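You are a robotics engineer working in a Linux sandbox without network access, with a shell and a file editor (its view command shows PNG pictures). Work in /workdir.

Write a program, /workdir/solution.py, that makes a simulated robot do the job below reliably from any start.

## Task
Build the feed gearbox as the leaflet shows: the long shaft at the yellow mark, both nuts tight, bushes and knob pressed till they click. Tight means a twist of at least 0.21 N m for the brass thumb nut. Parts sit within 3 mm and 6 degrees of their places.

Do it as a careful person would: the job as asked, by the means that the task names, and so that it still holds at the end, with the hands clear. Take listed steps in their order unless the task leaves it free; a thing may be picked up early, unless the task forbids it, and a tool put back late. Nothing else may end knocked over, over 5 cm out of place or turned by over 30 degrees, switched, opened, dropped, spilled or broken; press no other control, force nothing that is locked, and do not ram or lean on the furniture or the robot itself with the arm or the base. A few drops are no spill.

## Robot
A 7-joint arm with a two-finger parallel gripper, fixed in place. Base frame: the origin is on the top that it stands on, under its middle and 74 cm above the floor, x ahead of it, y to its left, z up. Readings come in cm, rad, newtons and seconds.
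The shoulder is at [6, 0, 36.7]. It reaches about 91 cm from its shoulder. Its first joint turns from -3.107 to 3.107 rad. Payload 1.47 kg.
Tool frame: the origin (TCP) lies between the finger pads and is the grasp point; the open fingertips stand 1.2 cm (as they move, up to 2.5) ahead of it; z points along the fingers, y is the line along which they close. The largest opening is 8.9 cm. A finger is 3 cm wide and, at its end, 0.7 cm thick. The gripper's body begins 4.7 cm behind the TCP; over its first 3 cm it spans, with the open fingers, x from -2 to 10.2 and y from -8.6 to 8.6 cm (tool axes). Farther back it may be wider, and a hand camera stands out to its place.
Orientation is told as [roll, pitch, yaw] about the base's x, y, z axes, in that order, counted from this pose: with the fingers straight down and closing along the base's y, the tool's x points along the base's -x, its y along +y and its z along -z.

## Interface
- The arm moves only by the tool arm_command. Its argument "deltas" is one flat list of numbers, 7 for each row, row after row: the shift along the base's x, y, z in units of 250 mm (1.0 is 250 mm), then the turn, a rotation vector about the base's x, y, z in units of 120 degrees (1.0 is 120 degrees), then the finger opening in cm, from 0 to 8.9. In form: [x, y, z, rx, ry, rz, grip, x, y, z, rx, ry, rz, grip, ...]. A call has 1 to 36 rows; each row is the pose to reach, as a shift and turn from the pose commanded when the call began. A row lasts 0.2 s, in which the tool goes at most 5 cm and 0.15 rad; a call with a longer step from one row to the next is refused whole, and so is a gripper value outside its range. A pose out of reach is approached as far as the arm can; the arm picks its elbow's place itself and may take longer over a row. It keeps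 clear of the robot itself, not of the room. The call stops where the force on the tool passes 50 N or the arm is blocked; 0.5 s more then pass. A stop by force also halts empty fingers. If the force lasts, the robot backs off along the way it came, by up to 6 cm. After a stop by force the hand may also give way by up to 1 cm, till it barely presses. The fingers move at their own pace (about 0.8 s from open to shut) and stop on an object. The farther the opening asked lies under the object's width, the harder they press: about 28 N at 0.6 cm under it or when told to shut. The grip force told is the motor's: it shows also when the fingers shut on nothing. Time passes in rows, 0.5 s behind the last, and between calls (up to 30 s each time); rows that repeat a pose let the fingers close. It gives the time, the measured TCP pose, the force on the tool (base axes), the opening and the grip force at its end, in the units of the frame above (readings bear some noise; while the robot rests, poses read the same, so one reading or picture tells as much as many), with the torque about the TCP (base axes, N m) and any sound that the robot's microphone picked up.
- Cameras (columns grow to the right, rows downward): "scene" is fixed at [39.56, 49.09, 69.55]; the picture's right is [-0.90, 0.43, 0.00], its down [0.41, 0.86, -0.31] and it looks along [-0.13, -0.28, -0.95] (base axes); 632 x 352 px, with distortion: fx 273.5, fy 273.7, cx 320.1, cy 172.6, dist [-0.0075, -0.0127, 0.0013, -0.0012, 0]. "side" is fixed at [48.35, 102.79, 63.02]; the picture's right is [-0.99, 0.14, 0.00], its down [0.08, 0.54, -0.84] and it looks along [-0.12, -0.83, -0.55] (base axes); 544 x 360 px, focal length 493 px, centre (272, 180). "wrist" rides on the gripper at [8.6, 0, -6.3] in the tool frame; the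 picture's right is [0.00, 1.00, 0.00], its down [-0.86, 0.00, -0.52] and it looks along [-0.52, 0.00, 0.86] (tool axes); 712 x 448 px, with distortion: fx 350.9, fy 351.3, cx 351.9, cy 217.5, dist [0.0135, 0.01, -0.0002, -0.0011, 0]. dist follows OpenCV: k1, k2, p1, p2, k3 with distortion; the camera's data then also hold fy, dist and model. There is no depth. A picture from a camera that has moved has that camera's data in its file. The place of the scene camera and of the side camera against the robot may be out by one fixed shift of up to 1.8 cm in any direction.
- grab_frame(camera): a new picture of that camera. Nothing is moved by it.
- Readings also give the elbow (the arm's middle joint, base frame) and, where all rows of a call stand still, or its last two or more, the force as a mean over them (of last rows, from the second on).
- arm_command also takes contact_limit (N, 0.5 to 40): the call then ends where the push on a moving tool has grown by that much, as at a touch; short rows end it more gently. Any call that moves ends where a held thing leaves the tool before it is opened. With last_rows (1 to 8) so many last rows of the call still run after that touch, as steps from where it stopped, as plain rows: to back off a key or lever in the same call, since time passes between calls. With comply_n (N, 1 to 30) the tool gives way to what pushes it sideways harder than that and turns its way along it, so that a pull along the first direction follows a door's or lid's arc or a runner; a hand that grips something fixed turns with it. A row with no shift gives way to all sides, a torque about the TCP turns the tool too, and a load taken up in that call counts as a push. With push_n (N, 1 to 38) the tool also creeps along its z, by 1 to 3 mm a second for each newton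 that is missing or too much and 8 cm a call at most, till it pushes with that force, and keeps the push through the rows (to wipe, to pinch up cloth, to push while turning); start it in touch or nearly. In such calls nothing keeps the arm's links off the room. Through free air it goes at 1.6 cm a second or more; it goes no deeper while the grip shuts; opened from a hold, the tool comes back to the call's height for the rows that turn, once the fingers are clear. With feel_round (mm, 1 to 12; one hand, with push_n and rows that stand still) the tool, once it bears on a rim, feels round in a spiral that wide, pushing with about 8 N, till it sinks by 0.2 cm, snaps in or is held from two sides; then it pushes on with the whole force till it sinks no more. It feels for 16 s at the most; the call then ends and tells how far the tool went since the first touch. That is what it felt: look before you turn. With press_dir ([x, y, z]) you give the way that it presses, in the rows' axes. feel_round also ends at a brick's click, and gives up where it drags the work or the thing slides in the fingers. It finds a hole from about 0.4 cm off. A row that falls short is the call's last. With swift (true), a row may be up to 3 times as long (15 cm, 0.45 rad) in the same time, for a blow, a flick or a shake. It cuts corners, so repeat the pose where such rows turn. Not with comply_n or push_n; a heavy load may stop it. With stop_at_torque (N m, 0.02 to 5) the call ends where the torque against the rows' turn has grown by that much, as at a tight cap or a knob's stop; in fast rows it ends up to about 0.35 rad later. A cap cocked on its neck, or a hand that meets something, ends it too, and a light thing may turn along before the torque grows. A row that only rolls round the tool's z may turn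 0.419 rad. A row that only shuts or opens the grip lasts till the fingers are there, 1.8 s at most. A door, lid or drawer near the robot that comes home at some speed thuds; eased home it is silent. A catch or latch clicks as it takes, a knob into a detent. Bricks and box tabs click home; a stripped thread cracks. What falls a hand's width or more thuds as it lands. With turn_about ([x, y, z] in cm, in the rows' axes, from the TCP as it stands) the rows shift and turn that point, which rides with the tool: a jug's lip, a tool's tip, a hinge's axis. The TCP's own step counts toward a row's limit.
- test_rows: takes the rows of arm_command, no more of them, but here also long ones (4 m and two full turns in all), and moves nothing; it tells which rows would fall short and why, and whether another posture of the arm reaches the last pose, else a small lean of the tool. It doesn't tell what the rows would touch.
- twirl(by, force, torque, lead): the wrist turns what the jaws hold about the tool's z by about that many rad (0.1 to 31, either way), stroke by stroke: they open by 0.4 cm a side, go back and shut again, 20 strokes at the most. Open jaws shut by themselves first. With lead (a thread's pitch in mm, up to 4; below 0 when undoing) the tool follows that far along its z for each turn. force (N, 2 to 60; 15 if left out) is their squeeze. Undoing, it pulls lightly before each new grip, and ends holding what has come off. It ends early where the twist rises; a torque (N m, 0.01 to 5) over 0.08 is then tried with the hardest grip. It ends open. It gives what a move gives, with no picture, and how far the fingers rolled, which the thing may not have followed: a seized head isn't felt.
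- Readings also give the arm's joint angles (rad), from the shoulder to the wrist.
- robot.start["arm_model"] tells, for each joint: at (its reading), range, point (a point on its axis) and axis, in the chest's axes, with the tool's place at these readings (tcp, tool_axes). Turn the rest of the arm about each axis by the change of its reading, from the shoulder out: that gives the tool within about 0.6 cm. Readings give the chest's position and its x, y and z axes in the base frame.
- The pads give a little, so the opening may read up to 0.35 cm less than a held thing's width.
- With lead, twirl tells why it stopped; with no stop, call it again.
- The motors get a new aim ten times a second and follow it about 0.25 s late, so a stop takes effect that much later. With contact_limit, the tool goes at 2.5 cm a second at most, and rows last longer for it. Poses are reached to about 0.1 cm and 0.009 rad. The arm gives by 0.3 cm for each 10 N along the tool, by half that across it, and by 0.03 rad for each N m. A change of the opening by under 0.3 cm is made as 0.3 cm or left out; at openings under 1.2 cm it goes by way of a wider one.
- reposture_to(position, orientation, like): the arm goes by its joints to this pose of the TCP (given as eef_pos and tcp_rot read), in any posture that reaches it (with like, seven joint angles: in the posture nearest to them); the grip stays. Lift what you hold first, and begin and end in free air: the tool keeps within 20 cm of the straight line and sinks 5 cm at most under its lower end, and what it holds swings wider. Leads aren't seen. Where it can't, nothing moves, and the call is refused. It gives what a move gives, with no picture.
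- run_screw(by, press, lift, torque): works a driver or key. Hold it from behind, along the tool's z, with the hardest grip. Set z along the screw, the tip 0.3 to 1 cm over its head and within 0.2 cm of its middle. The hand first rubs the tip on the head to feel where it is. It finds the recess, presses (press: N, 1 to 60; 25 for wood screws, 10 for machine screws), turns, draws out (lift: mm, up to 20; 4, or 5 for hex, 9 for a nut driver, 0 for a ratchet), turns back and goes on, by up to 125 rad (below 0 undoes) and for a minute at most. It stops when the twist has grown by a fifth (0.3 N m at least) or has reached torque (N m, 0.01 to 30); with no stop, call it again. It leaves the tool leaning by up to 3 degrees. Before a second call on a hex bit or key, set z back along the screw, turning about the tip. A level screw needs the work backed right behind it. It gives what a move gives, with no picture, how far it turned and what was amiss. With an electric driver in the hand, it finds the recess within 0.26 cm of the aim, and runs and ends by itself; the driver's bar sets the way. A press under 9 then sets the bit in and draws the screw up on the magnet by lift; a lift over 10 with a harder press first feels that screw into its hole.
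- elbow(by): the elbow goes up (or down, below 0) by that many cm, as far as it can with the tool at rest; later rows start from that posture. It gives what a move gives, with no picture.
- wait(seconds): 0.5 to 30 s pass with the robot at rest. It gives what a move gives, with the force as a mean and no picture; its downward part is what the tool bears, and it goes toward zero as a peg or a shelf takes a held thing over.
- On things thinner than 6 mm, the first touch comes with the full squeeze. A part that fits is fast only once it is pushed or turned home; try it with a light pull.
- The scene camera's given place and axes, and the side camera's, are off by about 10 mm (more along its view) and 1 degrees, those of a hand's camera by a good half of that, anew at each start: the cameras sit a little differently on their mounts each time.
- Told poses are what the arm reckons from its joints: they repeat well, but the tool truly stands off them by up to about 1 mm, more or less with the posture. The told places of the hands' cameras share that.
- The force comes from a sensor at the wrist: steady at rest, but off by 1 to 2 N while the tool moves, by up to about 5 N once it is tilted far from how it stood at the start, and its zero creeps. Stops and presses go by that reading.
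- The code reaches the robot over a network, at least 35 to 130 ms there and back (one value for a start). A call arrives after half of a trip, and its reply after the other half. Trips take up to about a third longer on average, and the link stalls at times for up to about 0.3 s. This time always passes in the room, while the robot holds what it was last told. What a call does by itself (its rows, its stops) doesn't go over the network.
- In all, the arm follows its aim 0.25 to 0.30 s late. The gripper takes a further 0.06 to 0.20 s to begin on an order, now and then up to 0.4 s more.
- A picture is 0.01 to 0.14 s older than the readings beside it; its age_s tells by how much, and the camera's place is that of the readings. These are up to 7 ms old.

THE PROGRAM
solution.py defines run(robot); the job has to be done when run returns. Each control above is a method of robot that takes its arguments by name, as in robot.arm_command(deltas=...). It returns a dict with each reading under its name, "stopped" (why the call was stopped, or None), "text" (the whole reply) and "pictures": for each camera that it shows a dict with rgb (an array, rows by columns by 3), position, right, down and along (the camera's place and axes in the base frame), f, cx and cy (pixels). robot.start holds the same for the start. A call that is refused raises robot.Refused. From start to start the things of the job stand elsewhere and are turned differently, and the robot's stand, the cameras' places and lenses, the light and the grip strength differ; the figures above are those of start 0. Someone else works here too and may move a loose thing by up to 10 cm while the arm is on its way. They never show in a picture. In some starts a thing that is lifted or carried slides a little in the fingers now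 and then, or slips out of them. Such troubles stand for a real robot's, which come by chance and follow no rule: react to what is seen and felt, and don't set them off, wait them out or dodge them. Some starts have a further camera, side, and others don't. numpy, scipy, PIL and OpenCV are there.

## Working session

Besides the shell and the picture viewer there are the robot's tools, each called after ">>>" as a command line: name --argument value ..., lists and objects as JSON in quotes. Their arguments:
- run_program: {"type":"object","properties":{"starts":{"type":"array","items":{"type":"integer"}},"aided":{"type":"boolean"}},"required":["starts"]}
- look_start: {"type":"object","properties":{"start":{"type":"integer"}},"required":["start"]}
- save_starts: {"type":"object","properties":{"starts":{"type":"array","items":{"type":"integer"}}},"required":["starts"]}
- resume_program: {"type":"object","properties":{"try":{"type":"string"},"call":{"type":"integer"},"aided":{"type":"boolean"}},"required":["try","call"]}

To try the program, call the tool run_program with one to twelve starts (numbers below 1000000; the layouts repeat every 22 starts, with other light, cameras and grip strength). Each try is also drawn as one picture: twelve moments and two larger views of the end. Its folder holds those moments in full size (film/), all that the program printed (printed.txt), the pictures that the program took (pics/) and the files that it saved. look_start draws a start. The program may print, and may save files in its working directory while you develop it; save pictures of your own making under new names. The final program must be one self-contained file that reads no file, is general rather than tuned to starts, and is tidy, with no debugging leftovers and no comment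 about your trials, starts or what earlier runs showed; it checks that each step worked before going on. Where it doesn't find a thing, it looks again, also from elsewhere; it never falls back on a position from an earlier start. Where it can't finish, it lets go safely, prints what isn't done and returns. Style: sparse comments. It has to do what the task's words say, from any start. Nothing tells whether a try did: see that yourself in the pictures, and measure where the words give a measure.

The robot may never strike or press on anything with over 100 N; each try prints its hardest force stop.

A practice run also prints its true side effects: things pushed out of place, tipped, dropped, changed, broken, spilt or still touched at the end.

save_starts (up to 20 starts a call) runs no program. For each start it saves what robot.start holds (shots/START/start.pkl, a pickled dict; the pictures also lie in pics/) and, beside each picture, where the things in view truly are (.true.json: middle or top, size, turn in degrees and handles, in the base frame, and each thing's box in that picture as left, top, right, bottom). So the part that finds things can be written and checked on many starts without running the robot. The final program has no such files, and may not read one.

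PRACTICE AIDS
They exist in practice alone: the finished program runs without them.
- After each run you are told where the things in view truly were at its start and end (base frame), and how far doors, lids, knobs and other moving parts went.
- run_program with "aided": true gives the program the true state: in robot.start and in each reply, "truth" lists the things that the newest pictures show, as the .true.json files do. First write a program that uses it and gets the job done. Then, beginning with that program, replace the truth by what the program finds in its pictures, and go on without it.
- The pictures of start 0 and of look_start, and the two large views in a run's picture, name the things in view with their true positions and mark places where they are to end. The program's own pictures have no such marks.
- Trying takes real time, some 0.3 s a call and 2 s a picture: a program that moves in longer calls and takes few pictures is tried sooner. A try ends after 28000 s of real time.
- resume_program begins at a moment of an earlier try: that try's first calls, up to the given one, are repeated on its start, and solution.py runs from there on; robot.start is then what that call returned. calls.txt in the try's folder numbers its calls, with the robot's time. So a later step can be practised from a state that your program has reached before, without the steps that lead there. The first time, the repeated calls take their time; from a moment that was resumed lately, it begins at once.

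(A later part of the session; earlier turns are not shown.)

```bash
cd /workdir; cat src/g_job.py
```

```text
# Heights of each part's bottom: where it ends, and where it first meets its place.
Step = namedtuple('Step', 'kind at seat entry')
LOWER, UPPER, SHOULDERS = 3.3, 4.9, 6.5
TIPS = {A: 10.0, B: 7.9, C: 7.9}
STEPS = ([Step(BUSH, at, 1.05, PLATE_Z) for at in (A, B, C)]
         + [Step(kind, at, 1.02, LOWER) for kind, at in ((LONG_SHAFT, A), (SHORT_SHAFT, B), (SHORT_SHAFT, C))]
         + [Step(kind, at, LOWER, TIPS[at]) for kind, at in ((SMALL_GEAR, A), (LARGE_GEAR, B), (SPACER, C))]
         + [Step(kind, at, UPPER, TIPS[at]) for kind, at in ((SPACER, A), (SMALL_GEAR, B), (LARGE_GEAR, C))]
         + [Step(WASHER, at, SHOULDERS, TIPS[at]) for at in (A, B, C)]
         + [Step(BRIDGE, B, 7.0, TIPS[A])] + [Step(NUT, at, 8.0, 8.7) for at in STUDS] + [Step(KNOB, A, 8.72, TIPS[A])])
LOOSE = (BUSH, SPACER, NUT, KNOB, SMALL_GEAR, LARGE_GEAR, BRIDGE)
DRIVEN = (BUSH, NUT, KNOB)
SURVEY = ((-24, 10), (-6, 12), (12, 12), (30, 10), (30, -8), (10, -8), (-8, -8), (-28, -8))
AROUND = ((0, 95), (80, 59), (0, 55), (-80, 59))
SHIFTS = ((-0.14, 0), (0.14, 0), *product((-0.07, 0.07), (0.12, -0.12)), (-0.28, 0), (0.28, 0),
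          *product((-0.22, 0.22), (0.17, -0.17)), *product((0.42, -0.42, 0.6, -0.6, 0.8, -0.8), [0]))
TWISTS = (3, -3, 6, -6, 9, -9, 14, -14, 20, -20, 27, -27)
NUT_TORQUE, NUT_PITCH_MM = 0.3, 1.25
PARKING_COST, ATTEMPTS = 3.0, 16
SURE, LIKELY, FAINT = 0.68, 0.56, 0.42


def turns_of(pose, count=24):
    return [pose @ upright(0, 0, 0, 2 * PI * i / count) for i in range(count)]


class Job:
    def __init__(self, robot):
        self.arm = Arm(robot)
        self.hand = Hand(self.arm, Bench(ORIGIN))
        self.fitted, self.first_views, self.parkings, self.bore_error = {}, [], [], np.zeros(3)

    @property
    def bench(self):
        return self.hand.bench

    def find_housing(self):
        self.arm.move(self.arm.aim.at_height(max(self.arm.aim.p[2], ABOVE_ALL + 6)))
        for bearing, radius in ((20, 48), (55, 48), (-15, 48), (20, 62), (90, 48), (-50, 48)):
            axes = tool_axes(bearing * DEG + PI, 20 * DEG)
            camera = upright(*SHOULDER[:2], 48, bearing * DEG)(radius, 0, 0)
            if self.hand.try_travel(Pose(camera - axes @ CAMERA_IN_TOOL, axes)):
                view = self.arm.look()
                housing = find_housing(view)
                if housing:
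                    return view, housing
        raise Trouble('the housing is nowhere to be seen')

    def calibrate(self, views):
        guesses = [(view, find_housing(view)) for view in views]
        self.arm.mount, housing = calibrate(*zip(*[pair for pair in guesses if pair[1]]))
        note('calibrated', self.arm.mount, housing.p, housing.yaw / DEG, 0.0)
        for view in views:
            view.correct(self.arm.mount)
        self.hand.bench = Bench(housing)
        return housing

    def survey(self, turn=0.0, pitch=88):
        """Views of the bench round the housing, with further ones where the fingers hid it."""
        housing, views = self.bench.housing, []
        targets = [housing(x, y, 0) for x, y in SURVEY]
        unseen = housing(np.mgrid[-32:35:2, -14:19:2, 1:2].reshape(3, -1).T)
        unseen = unseen[distance(unseen + 7 * UP, STAND[0]) > 3]
        for _ in range(len(SURVEY) + 4):
            if not targets and len(unseen) < 3:
                break
            target = targets.pop(0) if targets else unseen[(cdist(unseen, unseen) < 10).sum(1).argmax()]
            with suppress(Trouble):
                views.append(self.hand.look_at(target, 42, azimuth(target) + PI + turn, pitch))
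                steep = norm(views[-1].camera.p - unseen) < 1.3 * views[-1].camera.p[2]
                unseen = unseen[~(steep & views[-1].sees(unseen[:, None] + 2 * circle(6)).all(1))]
        note('surveyed', len(views), len(unseen))
        return views

    def set_up(self):
        self.arm.grip(0)
        first, housing = self.find_housing()
        self.hand.bench = Bench(housing)
        views = [first] + self.survey()
        housing = self.calibrate(views)
        close = [self.hand.look_at(housing(0, y, PLATE_Z), away, housing.yaw + turn * DEG, pitch)
                 for y, away, turn, pitch in ((5, 25, 180, 68), (-3, 25, 180, 68), (0, 22, 270, 59), (0, 22, 90, 64))]
        self.calibrate(views + close + close)
        bench, self.first_views = self.bench, views[1:]
        for turn in (0.7, -0.7, None):
            bench.fixtures += bench.take_stock(views, set(SOCKETS) - {fixture.kind for fixture in bench.fixtures})
            for part in bench.take_stock(views, set(self.missing()) & set(LOOSE)):
                if part.kind in self.missing():
                    bench.parts.append(part)
            if turn is None or (len(bench.fixtures) == len(SOCKETS) and not set(self.missing()) & set(LOOSE)):
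                break
            views += self.survey(turn, 75)
        if len(bench.fixtures) < len(SOCKETS):
            raise Trouble('the shaft rack or the washer strip is nowhere to be seen')
        bench.parts += [Part(kind, fixture.pose @ upright(x, 0, z), home=fixture)
                        for fixture in bench.fixtures for x, z, kind in SOCKETS[fixture.kind]]
        bench.carve(views)
        note('found', [(p.kind.name, bench.housing.local(p.pose.p)[:2].round(1).tolist()) for p in bench.parts if not p.fitted], 'missing', [k.name for k in self.missing()])

    def missing(self):
        return list(Counter(step.kind for step in STEPS) - Counter(part.kind for part in self.bench.parts))

    def examine(self, spot, kinds):
        """Looks at a spot from several sides. Returns how surely one of these kinds lies there, and the part."""
        away, views = 28 if any(kind.radius > 4 for kind in kinds) else 23, []
        for turn, pitch in AROUND:
            with suppress(Trouble):
                views.append(self.hand.look_at(spot, away, azimuth(spot) + PI + turn * DEG, pitch))
        return self.bench.identify(spot, kinds, views) if len(views) > 1 else (0, None)

    def search(self, turn=0.0):
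        """Looks the bench over for parts that are not where they were, and sees how they lie."""
        bench, hand = self.bench, self.hand
        self.arm.grip(0)
        if not hand.route(self.first_views[0].tool):
            hand.rise(ABOVE_ALL)
        views = self.survey(turn, 75) if turn else [
            self.arm.look() for before in self.first_views if hand.try_travel(before.tool)]
        for part in [part for part in bench.parts if not part.fitted and not part.home]:
            if not bench.still_there(part, views):
                bench.forget(part)
        if not self.missing():
            return
        pairs = [(view, min(self.first_views, key=lambda old: norm(old.camera.p - view.camera.p))) for view in views]
        standing = bench.take_stock(views, set(self.missing()) & set(LOOSE), 0.15)[:4]
        spots = bench.new_things(pairs, self.missing())[:8] + [part.pose(part.kind.middle) for part in standing]
        spots = sorted(spots + bench.last_seen, key=lambda spot: min(
            (norm(spot - place) or 12 for place in bench.last_seen), default=0))
        note('spots', [bench.housing.local(s).round(1).tolist() for s in spots], [k.name for k in self.missing()])
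        visited, best = [], (0, None)
        while spots and self.missing() and len(visited) < 14:
            spot = spots.pop(0)
            if all(norm((spot - other)[:2]) > 1.5 for other in visited):
                visited.append(spot)
                score, part = self.examine(spot, self.missing())
                if score > SURE:
                    bench.add(part)
                elif score > FAINT:
                    spots.insert(0, part.pose(part.kind.middle))
                    best = max(best, (score, part), key=lambda found: found[0])
        if best[0] > LIKELY and best[1].kind in self.missing():
            bench.add(best[1])
        if not self.missing():
            bench.last_seen.clear()
            bench.carve(views)

    def inspect(self, part):
        top = part.pose(0, 0, part.kind.height / (1 if part.standing else 2))
        view = self.hand.look_at(top, 28 if part.kind.bar else 23)
        tag('inspect', part)
        self.bench.locate(part, view, 0.4)
        if part.kind.teeth and part.standing:
            part.pose = face_flat(part.kind, part.pose, view)

    def place(self, step):
        return self.bench.housing @ upright(step.at, 0, step.seat)

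    def shaft(self, step):
        return next(part for done, part in self.fitted.items() if done.kind in SHAFTS and done.at == step.at)

    def meshing(self, step, yaw):
        """The nearest yaw at which a gear's teeth fall between those of its mate."""
        for done, mate in self.fitted.items():
            if done.kind.teeth and done.seat == step.seat:
                line = self.bench.housing.yaw + (0 if step.at > done.at else PI)
                phase = mate.kind.teeth * (mate.pose.yaw - line) + step.kind.teeth * (yaw - line - PI) - PI
                return yaw - wrap(phase) / step.kind.teeth
        return yaw

    def targets(self, step, part, hold):
        """The poses in which a part that is held like this may be let go, with their costs."""
        place = self.place(step).moved(UP * {WASHER: 0.35, BUSH: 0.2, NUT: 0.3}.get(step.kind, 0))
        askew = hold.lean > (0.04 if step.kind is NUT else 17 * DEG) or (step.kind is NUT and abs(hold.p[0]) > 0.15)
        if step.kind in SHAFTS and hold.R[2, 2] < -0.5:
            return [(0, pose) for pose in turns_of(place)]
        if askew or not part.standing:
            return []
        if step.kind.teeth:
            turns = [(yaw, self.meshing(step, yaw)) for yaw in self.shaft(step).pose.yaw + np.arange(6) * PI / 3]
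            return [(abs(meshed - yaw) * (20 if step.seat == UPPER else 1), upright(*place.p, meshed))
                    for yaw, meshed in turns]
        return [(0, pose) for pose in turns_of(place, 2 if step.kind.bar else 24)]

    def nudges(self, step, height):
        """Small changes of a part's pose that may free it where it has caught."""
        along = yawed(self.arm.aim.yaw)[:, :2]
        shifts = [lambda pose, shift=shift: pose.moved(along @ shift) for shift in SHIFTS]
        if height > step.entry - 0.6:
            return shifts[:12] if step.kind is BUSH else shifts
        if step.kind.teeth:
            return [lambda pose, turn=turn: pose @ upright(0, 0, 0, turn * DEG) for turn in TWISTS]
        if step.kind.bar:
            pivot = self.bench.housing @ upright(A, 0)
            return [lambda pose, turn=turn: pivot @ upright(0, 0, 0, turn * DEG) @ pivot.inverse() @ pose
                    for turn in (0.8, -0.8, 1.6, -1.6)]
        return shifts[:6]

    def park(self, step):
        """Puts the held part on an open stretch of the mat, in the way that best suits the next grasp."""
        hand, part, kind = self.hand, self.hand.held, self.hand.held.kind
        neatly, anyhow = list(resting(kind, hand.hold, hand.span)), [(0, lowered(kind, hand.hold, hand.span, 0))]
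        part.home, part.stray = None, True

        def option(rank, spot, side, ways):
            yield rank + 8 * sum(norm(spot - used) < 4 for used in self.parkings) + 90 * (ways is anyhow)
            outward, across, _ = yawed(azimuth(spot)).T
            poses = [(cost, turn @ pose) for cost, pose in ways for turn in turns_of(upright(*spot, azimuth(spot)))]
            poses = [(cost + 4 * abs(pose.R[:, 2] @ across), pose)
                     for cost, pose in poses if side * pose.R[:, 2] @ outward > -0.35]
            cost, target = hand.placing(part, hand.hold, hand.span, poses)
            yield cost
            if target and target.lean > 0.5 and kind is step.kind and kind in SHAFTS:
                flat = kind.laid(target, target.R[:, 2] * [1, 1, 0])
                part.pose = flat.moved(-UP * kind.bottom(flat))
                yield min(self.plan(step, part)[0], 40)
            return target

        choices = product(enumerate(self.bench.open_spots(part)), (1, -1), (neatly, anyhow))
        target = hand.hover_over(ranked(option(*spot, side, ways) for spot, side, ways in choices))
        if target:
            self.parkings.append(target(kind.middle) * [1, 1, 0])
            hand.put(target.moved(UP), 2, 8)
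        if not target or hand.sink(target, target.p[2]).p[2] > target.p[2] + 2.2:
            raise Trouble(f'there is no room to put the {kind.name} down')
        note('parked', kind.name, math.acos(np.clip(target.R[2, 2], -1, 1)) / DEG, math.asin((target @ hand.hold.inverse()).R[2, 0]) / DEG)
        part.pose = target
        hand.let_go()
        self.bench.forget(part)
        self.arm.grip(0)
        score, part = self.examine(target(kind.middle), [kind])
        if score > LIKELY:
            self.bench.add(part)

    def insert(self, step, target):
        """Lowers the held part onto its seat. Returns its pose there, or None if it stays caught."""
        hand, nudges = self.hand, partial(self.nudges, step)
        if step.kind.teeth:
            turn = wrap(self.shaft(step).pose.yaw - target.yaw, PI / 3)
            note('turn', turn / DEG)
            target = target @ upright(0, 0, 0, turn)
            hand.put(target.at_height(step.entry + 0.5))
            target = hand.seat(target, step.seat + 1.62, nudges)
            if not target:
                return None
            target = target @ upright(0, 0, 0, self.meshing(step, target.yaw) - target.yaw)
            hand.put(target.at_height(step.seat + 1.32))
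        if step.kind is BUSH:
            target = target.moved(self.bore_error)
            target = hand.feel_for_hole([target] + [nudge(target) for nudge in nudges(step.entry)[:6]], step.entry)
        z = {WASHER: step.seat + 0.6, NUT: step.entry}.get(step.kind, step.seat)
        return hand.seat(target, z, nudges, 1.4 if step.kind in SHAFTS else 0.9 if step.kind is BUSH else 0.5)

    def tighten(self):
        arm = self.arm
        self.hand.held = None
        for _ in range(4):
            arm.call('twirl', by=31, force=15, torque=NUT_TORQUE, lead=NUT_PITCH_MM)
            arm.opening = arm.width
            if arm.state['stopped']:
                break
        tight = 'torque asked' in (arm.state['stopped'] or '')
        self.hand.rise()
        if not tight:
            raise Trouble('the thumb nut did not come tight')

    def press(self, part):
        usual = azimuth(part.pose.p) + PI
        heading = usual + wrap(self.bench.housing.yaw - usual, PI)
        for _ in range(3):
            self.hand.press(part.pose(0, 0, part.kind.height), heading)
            if self.arm.clicked:
                return
        raise Trouble(f'the {part.kind.name} did not click')

    def plan(self, step, part):
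        def later(hold, span):
            parking = min((cost for cost, _ in resting(part.kind, hold, span)), default=math.inf)
            targets = self.targets(step, part, hold) if part.kind is step.kind else []
            return min(PARKING_COST + parking, self.hand.placing(part, hold, span, targets)[0])

        return self.hand.plan_grasp(part, later)

    def make_room(self, step, part):
        """Sets a neighbour aside, or else pushes the part clear."""
        def gap(other):
            return min(distance(part.pose(part.kind.hull), shape).min() for shape in other.solids())

        others = [other for other in self.bench.parts if other is not part and not (other.fitted or other.home)]
        for other in sorted((other for other in others if gap(other) < 2.5), key=gap):
            self.inspect(other)
            if grasp := self.plan(step, other)[1]:
                self.hand.pick(other, grasp)
                return self.park(step)
        self.hand.shove(part)
        raise Trouble(f'the {part.kind.name} had to be pushed clear')

    def transfer(self, step, part):
        """Takes a part to its place, or else a stage nearer to it. Tells whether it got there."""
        hand = self.hand
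        self.inspect(part)
        grasp = self.plan(step, part)[1]
        if not grasp:
            part.hemmed_in += 1
            if part.hemmed_in > 1:
                self.make_room(step, part)
            return False
        hand.pick(part, grasp)
        for _ in range(2):
            target = hand.hover_over(hand.placings(part, hand.hold, hand.span, self.targets(step, part, hand.hold)))
            if not target:
                self.park(step)
                return False
            if not hand.has_swivelled():
                break
        hand.put(target.at_height(step.entry + 0.7), 2, 8)
        self.arm.clicked = False
        pose = self.insert(step, target)
        if not pose:
            raise Trouble(f'the {step.kind.name} does not go into its place')
        part.pose, part.home = upright(*self.place(step).p, pose.yaw), None
        if step.kind is BUSH:
            self.bore_error = (pose.p - part.pose.p) * [1, 1, 0]
        if step.kind.teeth:
            self.shaft(step).pose = upright(*self.shaft(step).pose.p, pose.yaw)
        if step.kind is not NUT:
            hand.let_go()
        return True

    def in_place(self, step, part):
        """Whether a part sits on its seat, or over it and ready to be driven home."""
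        x, y, z = self.place(step).local(part.pose.p)
        return part.pose.R[2, 2] > 0.995 and math.hypot(x, y) < 0.3 and z < (0.9 if step.kind in DRIVEN else 0.25)

    def confirm(self, part):
        views = (self.hand.look_at(part.pose(part.kind.middle), 24, azimuth(part.pose.p) + PI + turn, 55) if turn
                 else self.arm.look() for turn in (0, 0.8, -0.8))
        if not any(is_at(part.kind, part.pose, view) for view in views):
            raise Trouble(f'the {part.kind.name} is not in its place')
        tag('fitted', part)

    def attempt(self, step, part):
        seen_there = self.in_place(step, part)
        if not seen_there and not self.transfer(step, part):
            return
        if step.kind is NUT:
            if seen_there:
                grasp = self.hand.plan_grasp(part, lambda hold, _: 0 if self.targets(step, part, hold) else math.inf)[1]
                if not grasp:
                    raise Trouble('the fingers cannot get at the thumb nut')
                self.hand.straddle(part, grasp)
            self.tighten()
        part.pose = upright(*self.place(step).p, part.pose.yaw)
        if step.kind in (BUSH, KNOB):
            self.press(part)
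        elif step.kind is NUT or not seen_there:
            self.confirm(part)
        part.fitted, self.fitted[step] = True, part

    def free_hand(self, step):
        """What the hand still holds goes on the mat; what it has lost is noted as last seen under it."""
        hand, part = self.hand, self.hand.held
        if hand.holding():
            hand.put((self.arm.aim @ hand.hold).at_height(HOVER), 1, 15)
            return self.park(step)
        if part:
            pose = self.arm.aim @ hand.hold
            part.pose = pose.at_height(self.bench.ground(pose.p[None])[0])
            self.bench.forget(part)
        hand.let_go()

    def do(self, step):
        doubtful, turns = None, [0.0, 0.7, -0.7, 1.4]
        self.arm.clicked, self.parkings, self.bench.last_seen = False, [], []
        for _ in range(ATTEMPTS):
            try:
                if doubtful:
                    self.bench.forget(doubtful)
                    self.free_hand(step)
                    doubtful = None
                    self.search()
                parts = [part for part in self.bench.parts if part.kind is step.kind and not part.fitted]
                if not parts and not turns:
                    break
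                if not parts:
                    self.search(turns.pop(0))
                    continue
                doubtful = min(parts, key=lambda part: (not self.in_place(step, part), part.hemmed_in, not part.stray,
                                                        norm(part.pose.p - self.bench.housing.p)))
                self.attempt(step, doubtful)
                doubtful = None
            except (Trouble, self.arm.robot.Refused) as trouble:
                note('TROUBLE', trouble)
                print(f'Trying the {step.kind.name} again, as {trouble}.')
            if step in self.fitted:
                return
        raise Trouble(f'the {step.kind.name} could not be fitted')

    def withdraw(self):
        with suppress(Trouble, self.arm.robot.Refused):
            if self.hand.holding():
                self.free_hand(STEPS[0])
        with suppress(Trouble, self.arm.robot.Refused):
            if self.hand.holding():
                self.hand.put((self.arm.aim @ self.hand.hold).at_height(0), 0.5, 4)
            self.hand.let_go()
            self.hand.look_at(self.bench.housing.p, 38)


def run(robot):
    job = Job(robot)
    try:
        job.set_up()
        for step in STEPS:
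            job.do(step)
        print('The gearbox is built.')
    except (Trouble, robot.Refused) as trouble:
        left = Counter(step.kind.name for step in STEPS if step not in job.fitted)
        print(f'Stopped, as {trouble}. Not fitted:', ', '.join(f'{count} x {name}' for name, count in left.items()))
    job.withdraw()
```

```bash
cd /workdir; ls runs/033_start116/pics | grep png | tr '\n' ' '; echo; wc -l runs/033_start116/calls.txt; sed -n 130,420p runs/033_start116/calls.txt | cut -c1-150
```

```text
000_scene.png 000_side.png 000_wrist.png 006_wrist.png 010_wrist.png 013_wrist.png 017_wrist.png 020_wrist.png 025_wrist.png 028_wrist.png 032_wrist.png 035_wrist.png 039_wrist.png 042_wrist.png 046_wrist.png 050_wrist.png 054_wrist.png 061_wrist.png 075_wrist.png 078_wrist.png 082_wrist.png 085_wrist.png 090_wrist.png 093_wrist.png 096_wrist.png 100_wrist.png 104_wrist.png 107_wrist.png 110_wrist.png 114_wrist.png 118_wrist.png 124_wrist.png 138_wrist.png 141_wrist.png 144_wrist.png 148_wrist.png 151_wrist.png 154_wrist.png 157_wrist.png 161_wrist.png 164_wrist.png 168_wrist.png 171_wrist.png 174_wrist.png 178_wrist.png 184_wrist.png 201_wrist.png 205_wrist.png 208_wrist.png 211_wrist.png 215_wrist.png 220_wrist.png 228_wrist.png 231_wrist.png 234_wrist.png 237_wrist.png 240_wrist.png 244_wrist.png 247_wrist.png 250_wrist.png 254_wrist.png 257_wrist.png 260_wrist.png 263_wrist.png 267_wrist.png 272_wrist.png 285_wrist.png 288_wrist.png 291_wrist.png 294_wrist.png 298_wrist.png 301_wrist.png 304_wrist.png 307_wrist.png 311_wrist.png 314_wrist.png 317_wrist.png 320_wrist.png 324_wrist.png 329_wrist.png 347_wrist.png 350_wrist.png 354_wrist.png 357_wrist.png 360_wrist.png 366_wrist.png 383_wrist.png 387_wrist.png 390_wrist.png 393_wrist.png 396_wrist.png 401_wrist.png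 410_wrist.png 429_wrist.png 434_wrist.png 442_wrist.png 469_wrist.png 475_wrist.png 486_wrist.png 489_wrist.png 492_wrist.png 495_wrist.png 498_wrist.png 501_wrist.png 504_wrist.png 507_wrist.png 511_wrist.png 514_wrist.png 517_wrist.png 522_wrist.png 526_wrist.png 529_wrist.png 537_wrist.png 540_wrist.png 543_wrist.png 546_wrist.png 549_wrist.png 552_wrist.png 555_wrist.png 558_wrist.png 561_wrist.png 565_wrist.png 568_wrist.png 573_wrist.png 577_wrist.png 580_wrist.png 588_wrist.png 591_wrist.png 594_wrist.png 597_wrist.png 601_wrist.png 604_wrist.png 607_wrist.png 610_wrist.png 613_wrist.png 616_wrist.png 619_wrist.png 625_wrist.png 629_wrist.png 632_wrist.png 640_wrist.png 643_wrist.png 646_wrist.png 649_wrist.png 652_wrist.png 655_wrist.png 658_wrist.png 661_wrist.png 664_wrist.png 667_wrist.png 670_wrist.png 675_wrist.png 680_wrist.png 683_wrist.png 690_wrist.png 693_wrist.png 696_wrist.png 699_wrist.png 702_wrist.png 705_wrist.png 708_wrist.png 711_wrist.png 715_wrist.png 718_wrist.png 721_wrist.png 726_wrist.png 730_wrist.png 733_wrist.png 741_wrist.png 744_wrist.png 747_wrist.png 750_wrist.png 754_wrist.png 757_wrist.png 760_wrist.png 763_wrist.png 766_wrist.png 769_wrist.png 772_wrist.png 777_wrist.png 782_wrist.png 785_wrist.png 792_wrist.png 795_wrist.png 798_wrist.png 801_wrist.png 805_wrist.png 808_wrist.png 811_wrist.png 814_wrist.png 817_wrist.png 821_wrist.png 824_wrist.png 829_wrist.png 833_wrist.png 836_wrist.png 843_wrist.png 846_wrist.png 849_wrist.png 853_wrist.png 856_wrist.png 859_wrist.png 862_wrist.png 865_wrist.png 868_wrist.png 871_wrist.png 874_wrist.png 879_wrist.png 883_wrist.png 889_wrist.png 
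830 runs/033_start116/calls.txt
130 228.9 s grab_frame
131 230.9 s reposture_to
132 231.9 s arm_command
133 231.9 s grab_frame
134 234.5 s reposture_to
135 235.5 s arm_command
136 235.6 s grab_frame
137 244.7 s reposture_to
138 245.7 s arm_command
139 245.7 s grab_frame
140 248.0 s reposture_to
141 249.0 s arm_command
142 249.0 s grab_frame
143 251.3 s reposture_to
144 252.3 s arm_command
145 252.4 s grab_frame
146 254.6 s reposture_to
147 255.6 s arm_command
148 255.7 s grab_frame
149 267.9 s reposture_to
150 268.8 s arm_command
151 268.9 s grab_frame
152 276.1 s reposture_to
153 277.7 s arm_command
154 282.5 s arm_command
155 283.4 s arm_command
156 283.5 s grab_frame
157 284.5 s arm_command
158 286.5 s arm_command
159 288.0 s arm_command
160 289.8 s arm_command
161 291.6 s arm_command
162 296.2 s reposture_to
163 301.6 s arm_command
164 303.6 s arm_command
165 305.0 s arm_command
166 306.1 s arm_command
167 307.8 s arm_command
168 309.4 s arm_command
169 312.4 s reposture_to
170 313.5 s reposture_to
171 314.4 s arm_command
172 314.5 s grab_frame
173 316.8 s reposture_to
174 317.7 s arm_command
175 317.8 s grab_frame
176 320.1 s reposture_to
177 321.0 s arm_command
178 321.1 s grab_frame
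179 323.3 s reposture_to
180 324.3 s arm_command
181 324.4 s grab_frame
182 334.7 s reposture_to
183 335.7 s arm_command
184 335.8 s grab_frame
185 339.8 s reposture_to
186 341.6 s arm_command
187 346.6 s arm_command
188 347.6 s arm_command
189 347.6 s grab_frame
190 349.0 s arm_command
191 350.2 s arm_command
192 351.6 s arm_command
193 353.3 s arm_command
194 357.2 s reposture_to
195 358.2 s arm_command
196 358.2 s grab_frame
197 362.0 s reposture_to
198 363.0 s arm_command
199 363.0 s grab_frame
200 364.7 s reposture_to
201 365.7 s arm_command
202 365.7 s grab_frame
203 367.4 s reposture_to
204 368.4 s arm_command
205 368.5 s grab_frame
206 369.5 s reposture_to
207 370.5 s arm_command
208 370.6 s grab_frame
209 372.3 s reposture_to
210 373.3 s arm_command
211 373.3 s grab_frame
212 375.3 s reposture_to
213 376.3 s arm_command
214 376.3 s grab_frame
215 378.9 s reposture_to
216 379.9 s arm_command
217 379.9 s grab_frame
218 394.2 s reposture_to
219 395.1 s arm_command
220 395.2 s grab_frame
221 397.4 s reposture_to
222 398.4 s arm_command
223 398.4 s grab_frame
224 400.7 s reposture_to
225 401.7 s arm_command
226 401.8 s grab_frame
227 404.0 s reposture_to
228 405.0 s arm_command
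229 405.0 s grab_frame
230 421.4 s reposture_to
231 422.4 s arm_command
232 422.4 s grab_frame
233 427.4 s reposture_to
234 429.1 s arm_command
235 434.0 s arm_command
236 434.9 s arm_command
237 435.0 s grab_frame
238 436.0 s arm_command
239 438.0 s arm_command
240 439.6 s arm_command
241 441.3 s arm_command
242 442.6 s arm_command
243 444.0 s arm_command
244 445.1 s arm_command
245 446.1 s arm_command
246 447.6 s arm_command
247 453.0 s reposture_to
248 454.1 s arm_command
249 454.2 s grab_frame
250 457.9 s reposture_to
251 458.9 s arm_command
252 459.0 s grab_frame
253 460.7 s reposture_to
254 461.6 s arm_command
255 461.7 s grab_frame
256 463.3 s reposture_to
257 464.3 s arm_command
258 464.3 s grab_frame
259 466.2 s reposture_to
260 467.9 s arm_command
261 468.0 s grab_frame
262 469.8 s reposture_to
263 470.7 s arm_command
264 470.8 s grab_frame
265 472.8 s reposture_to
266 473.7 s arm_command
267 473.8 s grab_frame
268 476.4 s reposture_to
269 477.4 s arm_command
270 477.4 s grab_frame
271 493.8 s reposture_to
272 494.7 s arm_command
273 494.8 s grab_frame
274 497.1 s reposture_to
275 498.0 s arm_command
276 498.1 s grab_frame
277 500.4 s reposture_to
278 501.4 s arm_command
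279 501.4 s grab_frame
280 503.7 s reposture_to
281 504.7 s arm_command
282 504.8 s grab_frame
283 519.3 s reposture_to
284 520.3 s arm_command
285 520.3 s grab_frame
286 532.9 s reposture_to
287 534.6 s arm_command
288 539.8 s arm_command
289 540.8 s arm_command
290 540.8 s grab_frame
291 541.8 s arm_command
292 543.4 s arm_command
293 544.9 s arm_command
294 546.3 s arm_command
295 548.1 s arm_command
296 551.2 s reposture_to
297 554.5 s reposture_to
298 559.3 s arm_command
299 561.3 s arm_command
300 562.7 s arm_command
301 564.0 s arm_command
302 565.8 s arm_command
303 567.4 s arm_command
304 570.1 s reposture_to
305 571.2 s reposture_to
306 572.2 s arm_command
307 572.2 s grab_frame
308 574.5 s reposture_to
309 575.5 s arm_command
310 575.5 s grab_frame
311 577.8 s reposture_to
312 578.8 s arm_command
313 578.9 s grab_frame
314 581.2 s reposture_to
315 582.1 s arm_command
316 582.2 s grab_frame
317 596.2 s reposture_to
318 597.1 s arm_command
319 597.2 s grab_frame
320 601.4 s reposture_to
321 602.9 s arm_command
322 607.8 s arm_command
323 608.8 s arm_command
324 608.8 s grab_frame
325 609.8 s arm_command
326 611.8 s arm_command
327 613.9 s arm_command
328 615.8 s arm_command
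329 617.5 s arm_command
330 621.0 s reposture_to
331 622.5 s reposture_to
332 627.9 s arm_command
333 629.9 s arm_command
334 631.3 s arm_command
335 632.5 s arm_command
336 634.2 s arm_command
337 635.8 s arm_command
338 638.7 s reposture_to
339 639.7 s reposture_to
340 640.7 s arm_command
341 640.7 s grab_frame
342 643.0 s reposture_to
343 644.0 s arm_command
344 644.1 s grab_frame
345 646.4 s reposture_to
346 647.3 s arm_command
347 647.4 s grab_frame
348 649.7 s reposture_to
349 650.6 s arm_command
350 650.7 s grab_frame
351 663.1 s reposture_to
352 664.1 s arm_command
353 664.1 s grab_frame
354 667.6 s reposture_to
355 669.2 s arm_command
356 674.2 s arm_command
357 675.1 s arm_command
358 675.2 s grab_frame
359 676.2 s arm_command
360 678.0 s arm_command
361 679.6 s arm_command
362 681.1 s arm_command
363 682.9 s arm_command
364 684.1 s reposture_to
365 685.1 s arm_command
366 685.1 s grab_frame
367 689.6 s arm_command
368 691.0 s arm_command
369 696.6 s arm_command
370 698.4 s arm_command
371 699.8 s arm_command
372 701.0 s arm_command
373 702.5 s arm_command
374 704.1 s arm_command
375 704.9 s reposture_to
376 708.9 s arm_command
377 711.3 s arm_command
378 712.8 s arm_command
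379 714.4 s arm_command
380 715.6 s arm_command
381 717.1 s arm_command
382 718.7 s reposture_to
383 719.7 s arm_command
384 719.7 s grab_frame
385 723.1 s reposture_to
386 724.6 s arm_command
387 729.6 s arm_command
388 730.6 s arm_command
389 730.6 s grab_frame
390 731.6 s arm_command
391 733.4 s arm_command
392 735.0 s arm_command
393 736.5 s arm_command
394 738.4 s arm_command
395 740.5 s reposture_to
396 741.5 s arm_command
397 741.6 s grab_frame
398 746.1 s arm_command
399 747.5 s arm_command
400 750.7 s arm_command
401 752.0 s arm_command
402 753.2 s arm_command
403 754.2 s arm_command
404 756.5 s arm_command
405 757.9 s arm_command
406 759.1 s arm_command
407 760.2 s arm_command
408 765.8 s arm_command
409 767.6 s arm_command
410 768.9 s arm_command
411 770.1 s arm_command
412 771.7 s arm_command
413 773.5 s arm_command
414 774.2 s reposture_to
415 778.2 s arm_command
416 780.7 s arm_command
417 782.2 s arm_command
418 783.8 s arm_command
419 785.0 s arm_command
420 786.6 s arm_command
```

```bash
cd /workdir; cat dev/m2.py; cat dev/v1.py; cat dev/lib.py; sed -n 420,500p runs/033_start116/calls.txt | tr '\n' ';'; cat runs/033_start116/pics/475_wrist.json
```

```text
import sys,cv2,numpy as np
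run=sys.argv[1]; ims=[]
for n in sys.argv[2:]:
    im=cv2.imread(f'/workdir/runs/{run}/pics/{int(n):03d}_wrist.png'); im=np.uint8(255*(im/255)**.7); cv2.putText(im,n,(2,16),0,.6,(0,255,255),2); ims.append(im)
while len(ims)%2: ims.append(ims[0]*0)
cv2.imwrite('/workdir/v/show.png',np.vstack([np.hstack(ims[i:i+2]) for i in range(0,len(ims),2)]))
exec(open('/workdir/dev/lib.py').read())
import json,os
def views(run):
    out=[]
    for f in sorted(glob.glob(f'/workdir/runs/{run}/pics/*_wrist.png'),key=lambda f:int(os.path.basename(f).split('_')[0])):
        pic=json.load(open(f[:-3]+'json')); pic['rgb']=cv2.imread(f)[...,::-1]
        cam=np.array([pic[k] for k in ('right','down','along')]).T
        R=cam@np.array([[0,1,0],[-.857,0,-.515],[-.515,0,.857]]); u,_,vt=np.linalg.svd(R); R=u@vt
        v=View(pic,Pose(np.array(pic['position'])-R@CAMERA_IN_TOOL,R),3.0,np.zeros(6)); v.n=int(os.path.basename(f).split('_')[0]); out.append(v)
    return out
if __name__=='__main__':
  for run in sys.argv[1:]:
    V=views(run); G=[(v,find_housing(v)) for v in V[:16]]
    m,h=calibrate(*zip(*[p for p in G if p[1]]))
    for v in V: v.correct(m)
    print(run,h.p.round(2),round(h.yaw/DEG,1))
    for kind,at,z in ((NUT,8.5,8.0),(NUT,-8.5,8.0),(KNOB,A,8.72)):
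        pose=h@upright(at,0,z); res=[]
        for v in V[-(32 if kind is NUT else 1):]:
            d=v.camera.p-pose.p
            if norm(d)<40 and v.inside(v.project(pose.p),30):
                p,s=fit(kind,pose,[v],[slide(UP,0.8,0.04)])
                if s>0.35 and (norm(d[:2])>0.4*d[2] or kind is KNOB): res.append(f'{v.n}:{p.p[2]:.2f}({s:.2f})')
        print('  ',kind.name,at,' '.join(res))
import glob,pickle,sys,time
exec(''.join(open(f).read() for f in sorted(glob.glob('/workdir/src/*.py'))))
S=[1,2,4,6,7,8,13,14,15,16,18,19]
def load(s,mount=None):
    sh=pickle.load(open(f'/workdir/runs/007_start{s}/shots.pkl','rb'))
    return [View(x['pic'],Pose(x['p'],x['R']),x['w'],np.zeros(6) if mount is None else mount) for x in sh],sh
def truth(sh):
    T={}
    for x in sh:
        for t in x.get('truth',[]): T[(t['name'],tuple(t['centre']))]=t
    return list(T.values())
def save(name,im): cv2.imwrite('/workdir/v/'+name+'.png',np.clip(im,0,255).astype(np.uint8)[...,::-1] if im.ndim==3 else np.clip(im,0,255).astype(np.uint8))
def tile(ims,cols):
    h=max(i.shape[0] for i in ims); w=max(i.shape[1] for i in ims)
    ims=[np.pad(i if i.ndim==3 else np.dstack([i]*3),((0,h-i.shape[0]+2),(0,w-i.shape[1]+2),(0,0))) for i in ims]
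    while len(ims)%cols: ims.append(ims[0]*0)
    return np.vstack([np.hstack(ims[j:j+cols]) for j in range(0,len(ims),cols)])
def loadcal(s):
    m,p,y=pickle.load(open('/workdir/dev/cal.pkl','rb'))[s]
    V,sh=load(s,m); return V,sh,upright(p[0],p[1],0,y)
M0=np.array([0.3994,0.404,0.7947,-0.0063,0.0003,-0.006])
def loadrun(path,m=M0):
    sh=pickle.load(open(f'/workdir/runs/{path}/shots.pkl','rb'))
    return [View(x['pic'],Pose(x['p'],x['R']),x['w'],m) for x in sh]
def ortho(w,pose,hx,hy,z,k=60,gamma=.7,grid=True):
    u,v=np.meshgrid(np.arange(-hx*k,hx*k+1)/k,np.arange(hy*k,-hy*k-1,-1)/k)
    im=255*(np.clip(w.sample(w.rgb,w.project(pose(np.dstack([u,v,0*u+z])))),0,255)/255)**gamma
    im=np.ascontiguousarray(im)
    if grid:
        for x in np.arange(-int(hx),hx+.01,.5):
            for y in np.arange(-int(hy),hy+.01,.5): cv2.circle(im,(int(round((x+hx)*k)),int(round((hy-y)*k))),1 if (x%1 or y%1) else 2,(0,255,255),-1)
    return im
def vert(w,p,hx,z0,z1,k=60,gamma=.7):
    d=w.camera.p-np.r_[p[:2],0]; s=np.array([-d[1],d[0],0])/math.hypot(*d[:2])
    u,v=np.meshgrid(np.arange(-hx*k,hx*k+1)/k,np.arange(z1*k,z0*k-1,-1)/k)
    P=np.r_[p[:2],0]+u[...,None]*s+v[...,None]*UP
    im=np.ascontiguousarray(255*(np.clip(w.sample(w.rgb,w.project(P)),0,255)/255)**gamma)
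    for x in np.arange(-int(hx),hx+.01,.5):
        for y in np.arange(math.ceil(z0),z1+.01,.5): cv2.circle(im,(int(round((x+hx)*k)),int(round((z1-y)*k))),1 if (x%1 or y%1) else 2,(0,255,255),-1)
    return im

KINDS={k.name:k for k in list(GRIPS)+[RACK,STRIP]}
def meta(run):
    M=pickle.load(open(f'/workdir/runs/{run}/meta.pkl','rb'))
    for m in M: m['run']=run
    return M
def mview(m):
    pic=dict(m['pic'],rgb=cv2.imdecode(m['png'],1)); return View(pic,Pose(*m['tool']),max(m['w'],0),m['mount'])
def crop(v,p,half=70,k=2,kind=None,pose=None):
    c=v.project(np.array(p,float)); M=np.array([[k,0,k*(half-c[0])],[0,k,k*(half-c[1])]],float)
    im=np.ascontiguousarray(255*(np.clip(cv2.warpAffine(v.rgb,M,(2*half*k,2*half*k),flags=cv2.INTER_CUBIC),0,255)/255)**.7)
    if kind:
        for q in v.project(pose(kind.edges(pose,v)[0])): cv2.circle(im,tuple(int(round(x*16)) for x in k*(q-c+half)),12,(0,255,0),-1,cv2.LINE_8,4)
    return im

VERBOSE=[False]
def note(*a):
    if VERBOSE[0]: print('  ',*[np.round(x,2).tolist() if isinstance(x,(np.ndarray,float)) else x for x in a])
def tag(*a): pass
class Up(pickle.Unpickler):
    def persistent_load(s,i): return KINDS[i[1]] if i[0]=='k' else s.robot if i[0]=='r' else globals()[i[1]]
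def state(run,i,robot=None):
    u=Up(open(f'/workdir/runs/{run}/state{i}.pkl','rb')); u.robot=robot; return u.load()[0]
420 786.6 s arm_command;421 788.4 s reposture_to;422 789.4 s arm_command;423 789.6 s grab_frame;424 791.2 s reposture_to;425 792.7 s arm_command;426 797.9 s arm_command;427 798.9 s arm_command;428 798.9 s grab_frame;429 799.9 s arm_command;430 801.5 s arm_command;431 803.0 s arm_command;432 804.8 s arm_command;433 806.2 s arm_command;434 807.3 s arm_command;435 808.9 s arm_command;436 810.5 s arm_command;437 814.4 s reposture_to;438 815.4 s arm_command;439 815.5 s grab_frame;440 819.2 s reposture_to;441 820.2 s arm_command;442 820.3 s grab_frame;443 821.8 s reposture_to;444 822.8 s arm_command;445 822.8 s grab_frame;446 824.5 s reposture_to;447 825.5 s arm_command;448 825.5 s grab_frame;449 826.7 s reposture_to;450 827.7 s arm_command;451 827.8 s grab_frame;452 829.5 s reposture_to;453 830.6 s arm_command;454 830.6 s grab_frame;455 832.6 s reposture_to;456 833.6 s arm_command;457 833.6 s grab_frame;458 836.2 s reposture_to;459 837.2 s arm_command;460 837.3 s grab_frame;461 858.4 s reposture_to;462 859.4 s arm_command;463 859.4 s grab_frame;464 862.8 s reposture_to;465 863.7 s arm_command;466 863.8 s grab_frame;467 867.2 s reposture_to;468 868.1 s arm_command;469 868.2 s grab_frame;470 870.0 s reposture_to;471 873.3 s reposture_to;472 874.9 s reposture_to;473 875.9 s arm_command;474 875.9 s grab_frame;475 894.5 s reposture_to;476 895.9 s reposture_to;477 896.9 s arm_command;478 897.0 s grab_frame;479 898.1 s reposture_to;480 899.1 s arm_command;481 899.1 s grab_frame;482 930.7 s arm_command;483 931.9 s arm_command;484 932.8 s arm_command;485 934.2 s arm_command;486 938.0 s reposture_to;487 939.0 s arm_command;488 939.0 s grab_frame;489 942.9 s reposture_to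;490 943.8 s arm_command;491 943.9 s grab_frame;492 946.2 s reposture_to;493 947.9 s arm_command;494 948.0 s grab_frame;495 949.6 s reposture_to;496 950.6 s arm_command;497 950.6 s grab_frame;498 951.8 s reposture_to;499 952.7 s arm_command;500 952.8 s grab_frame;{"position": [76.08, 46.86, 15.05], "right": [0.5002, -0.8659, 0.0015], "down": [-0.8592, -0.4961, 0.1251], "along": [-0.1075, -0.0639, -0.9922], "f": 350.9, "cx": 351.9, "cy": 217.5, "fy": 351.3, "dist": [0.0135, 0.01, -0.0002, -0.0011, 0], "model": "radial", "age_s": 0.028}
```

```bash
cd /workdir; python3 dev/m2.py 033_start116 54 61 118 124 178 184 215 220 267 272 324 329 469 475 526 529; echo ok
```

```text
ok
```

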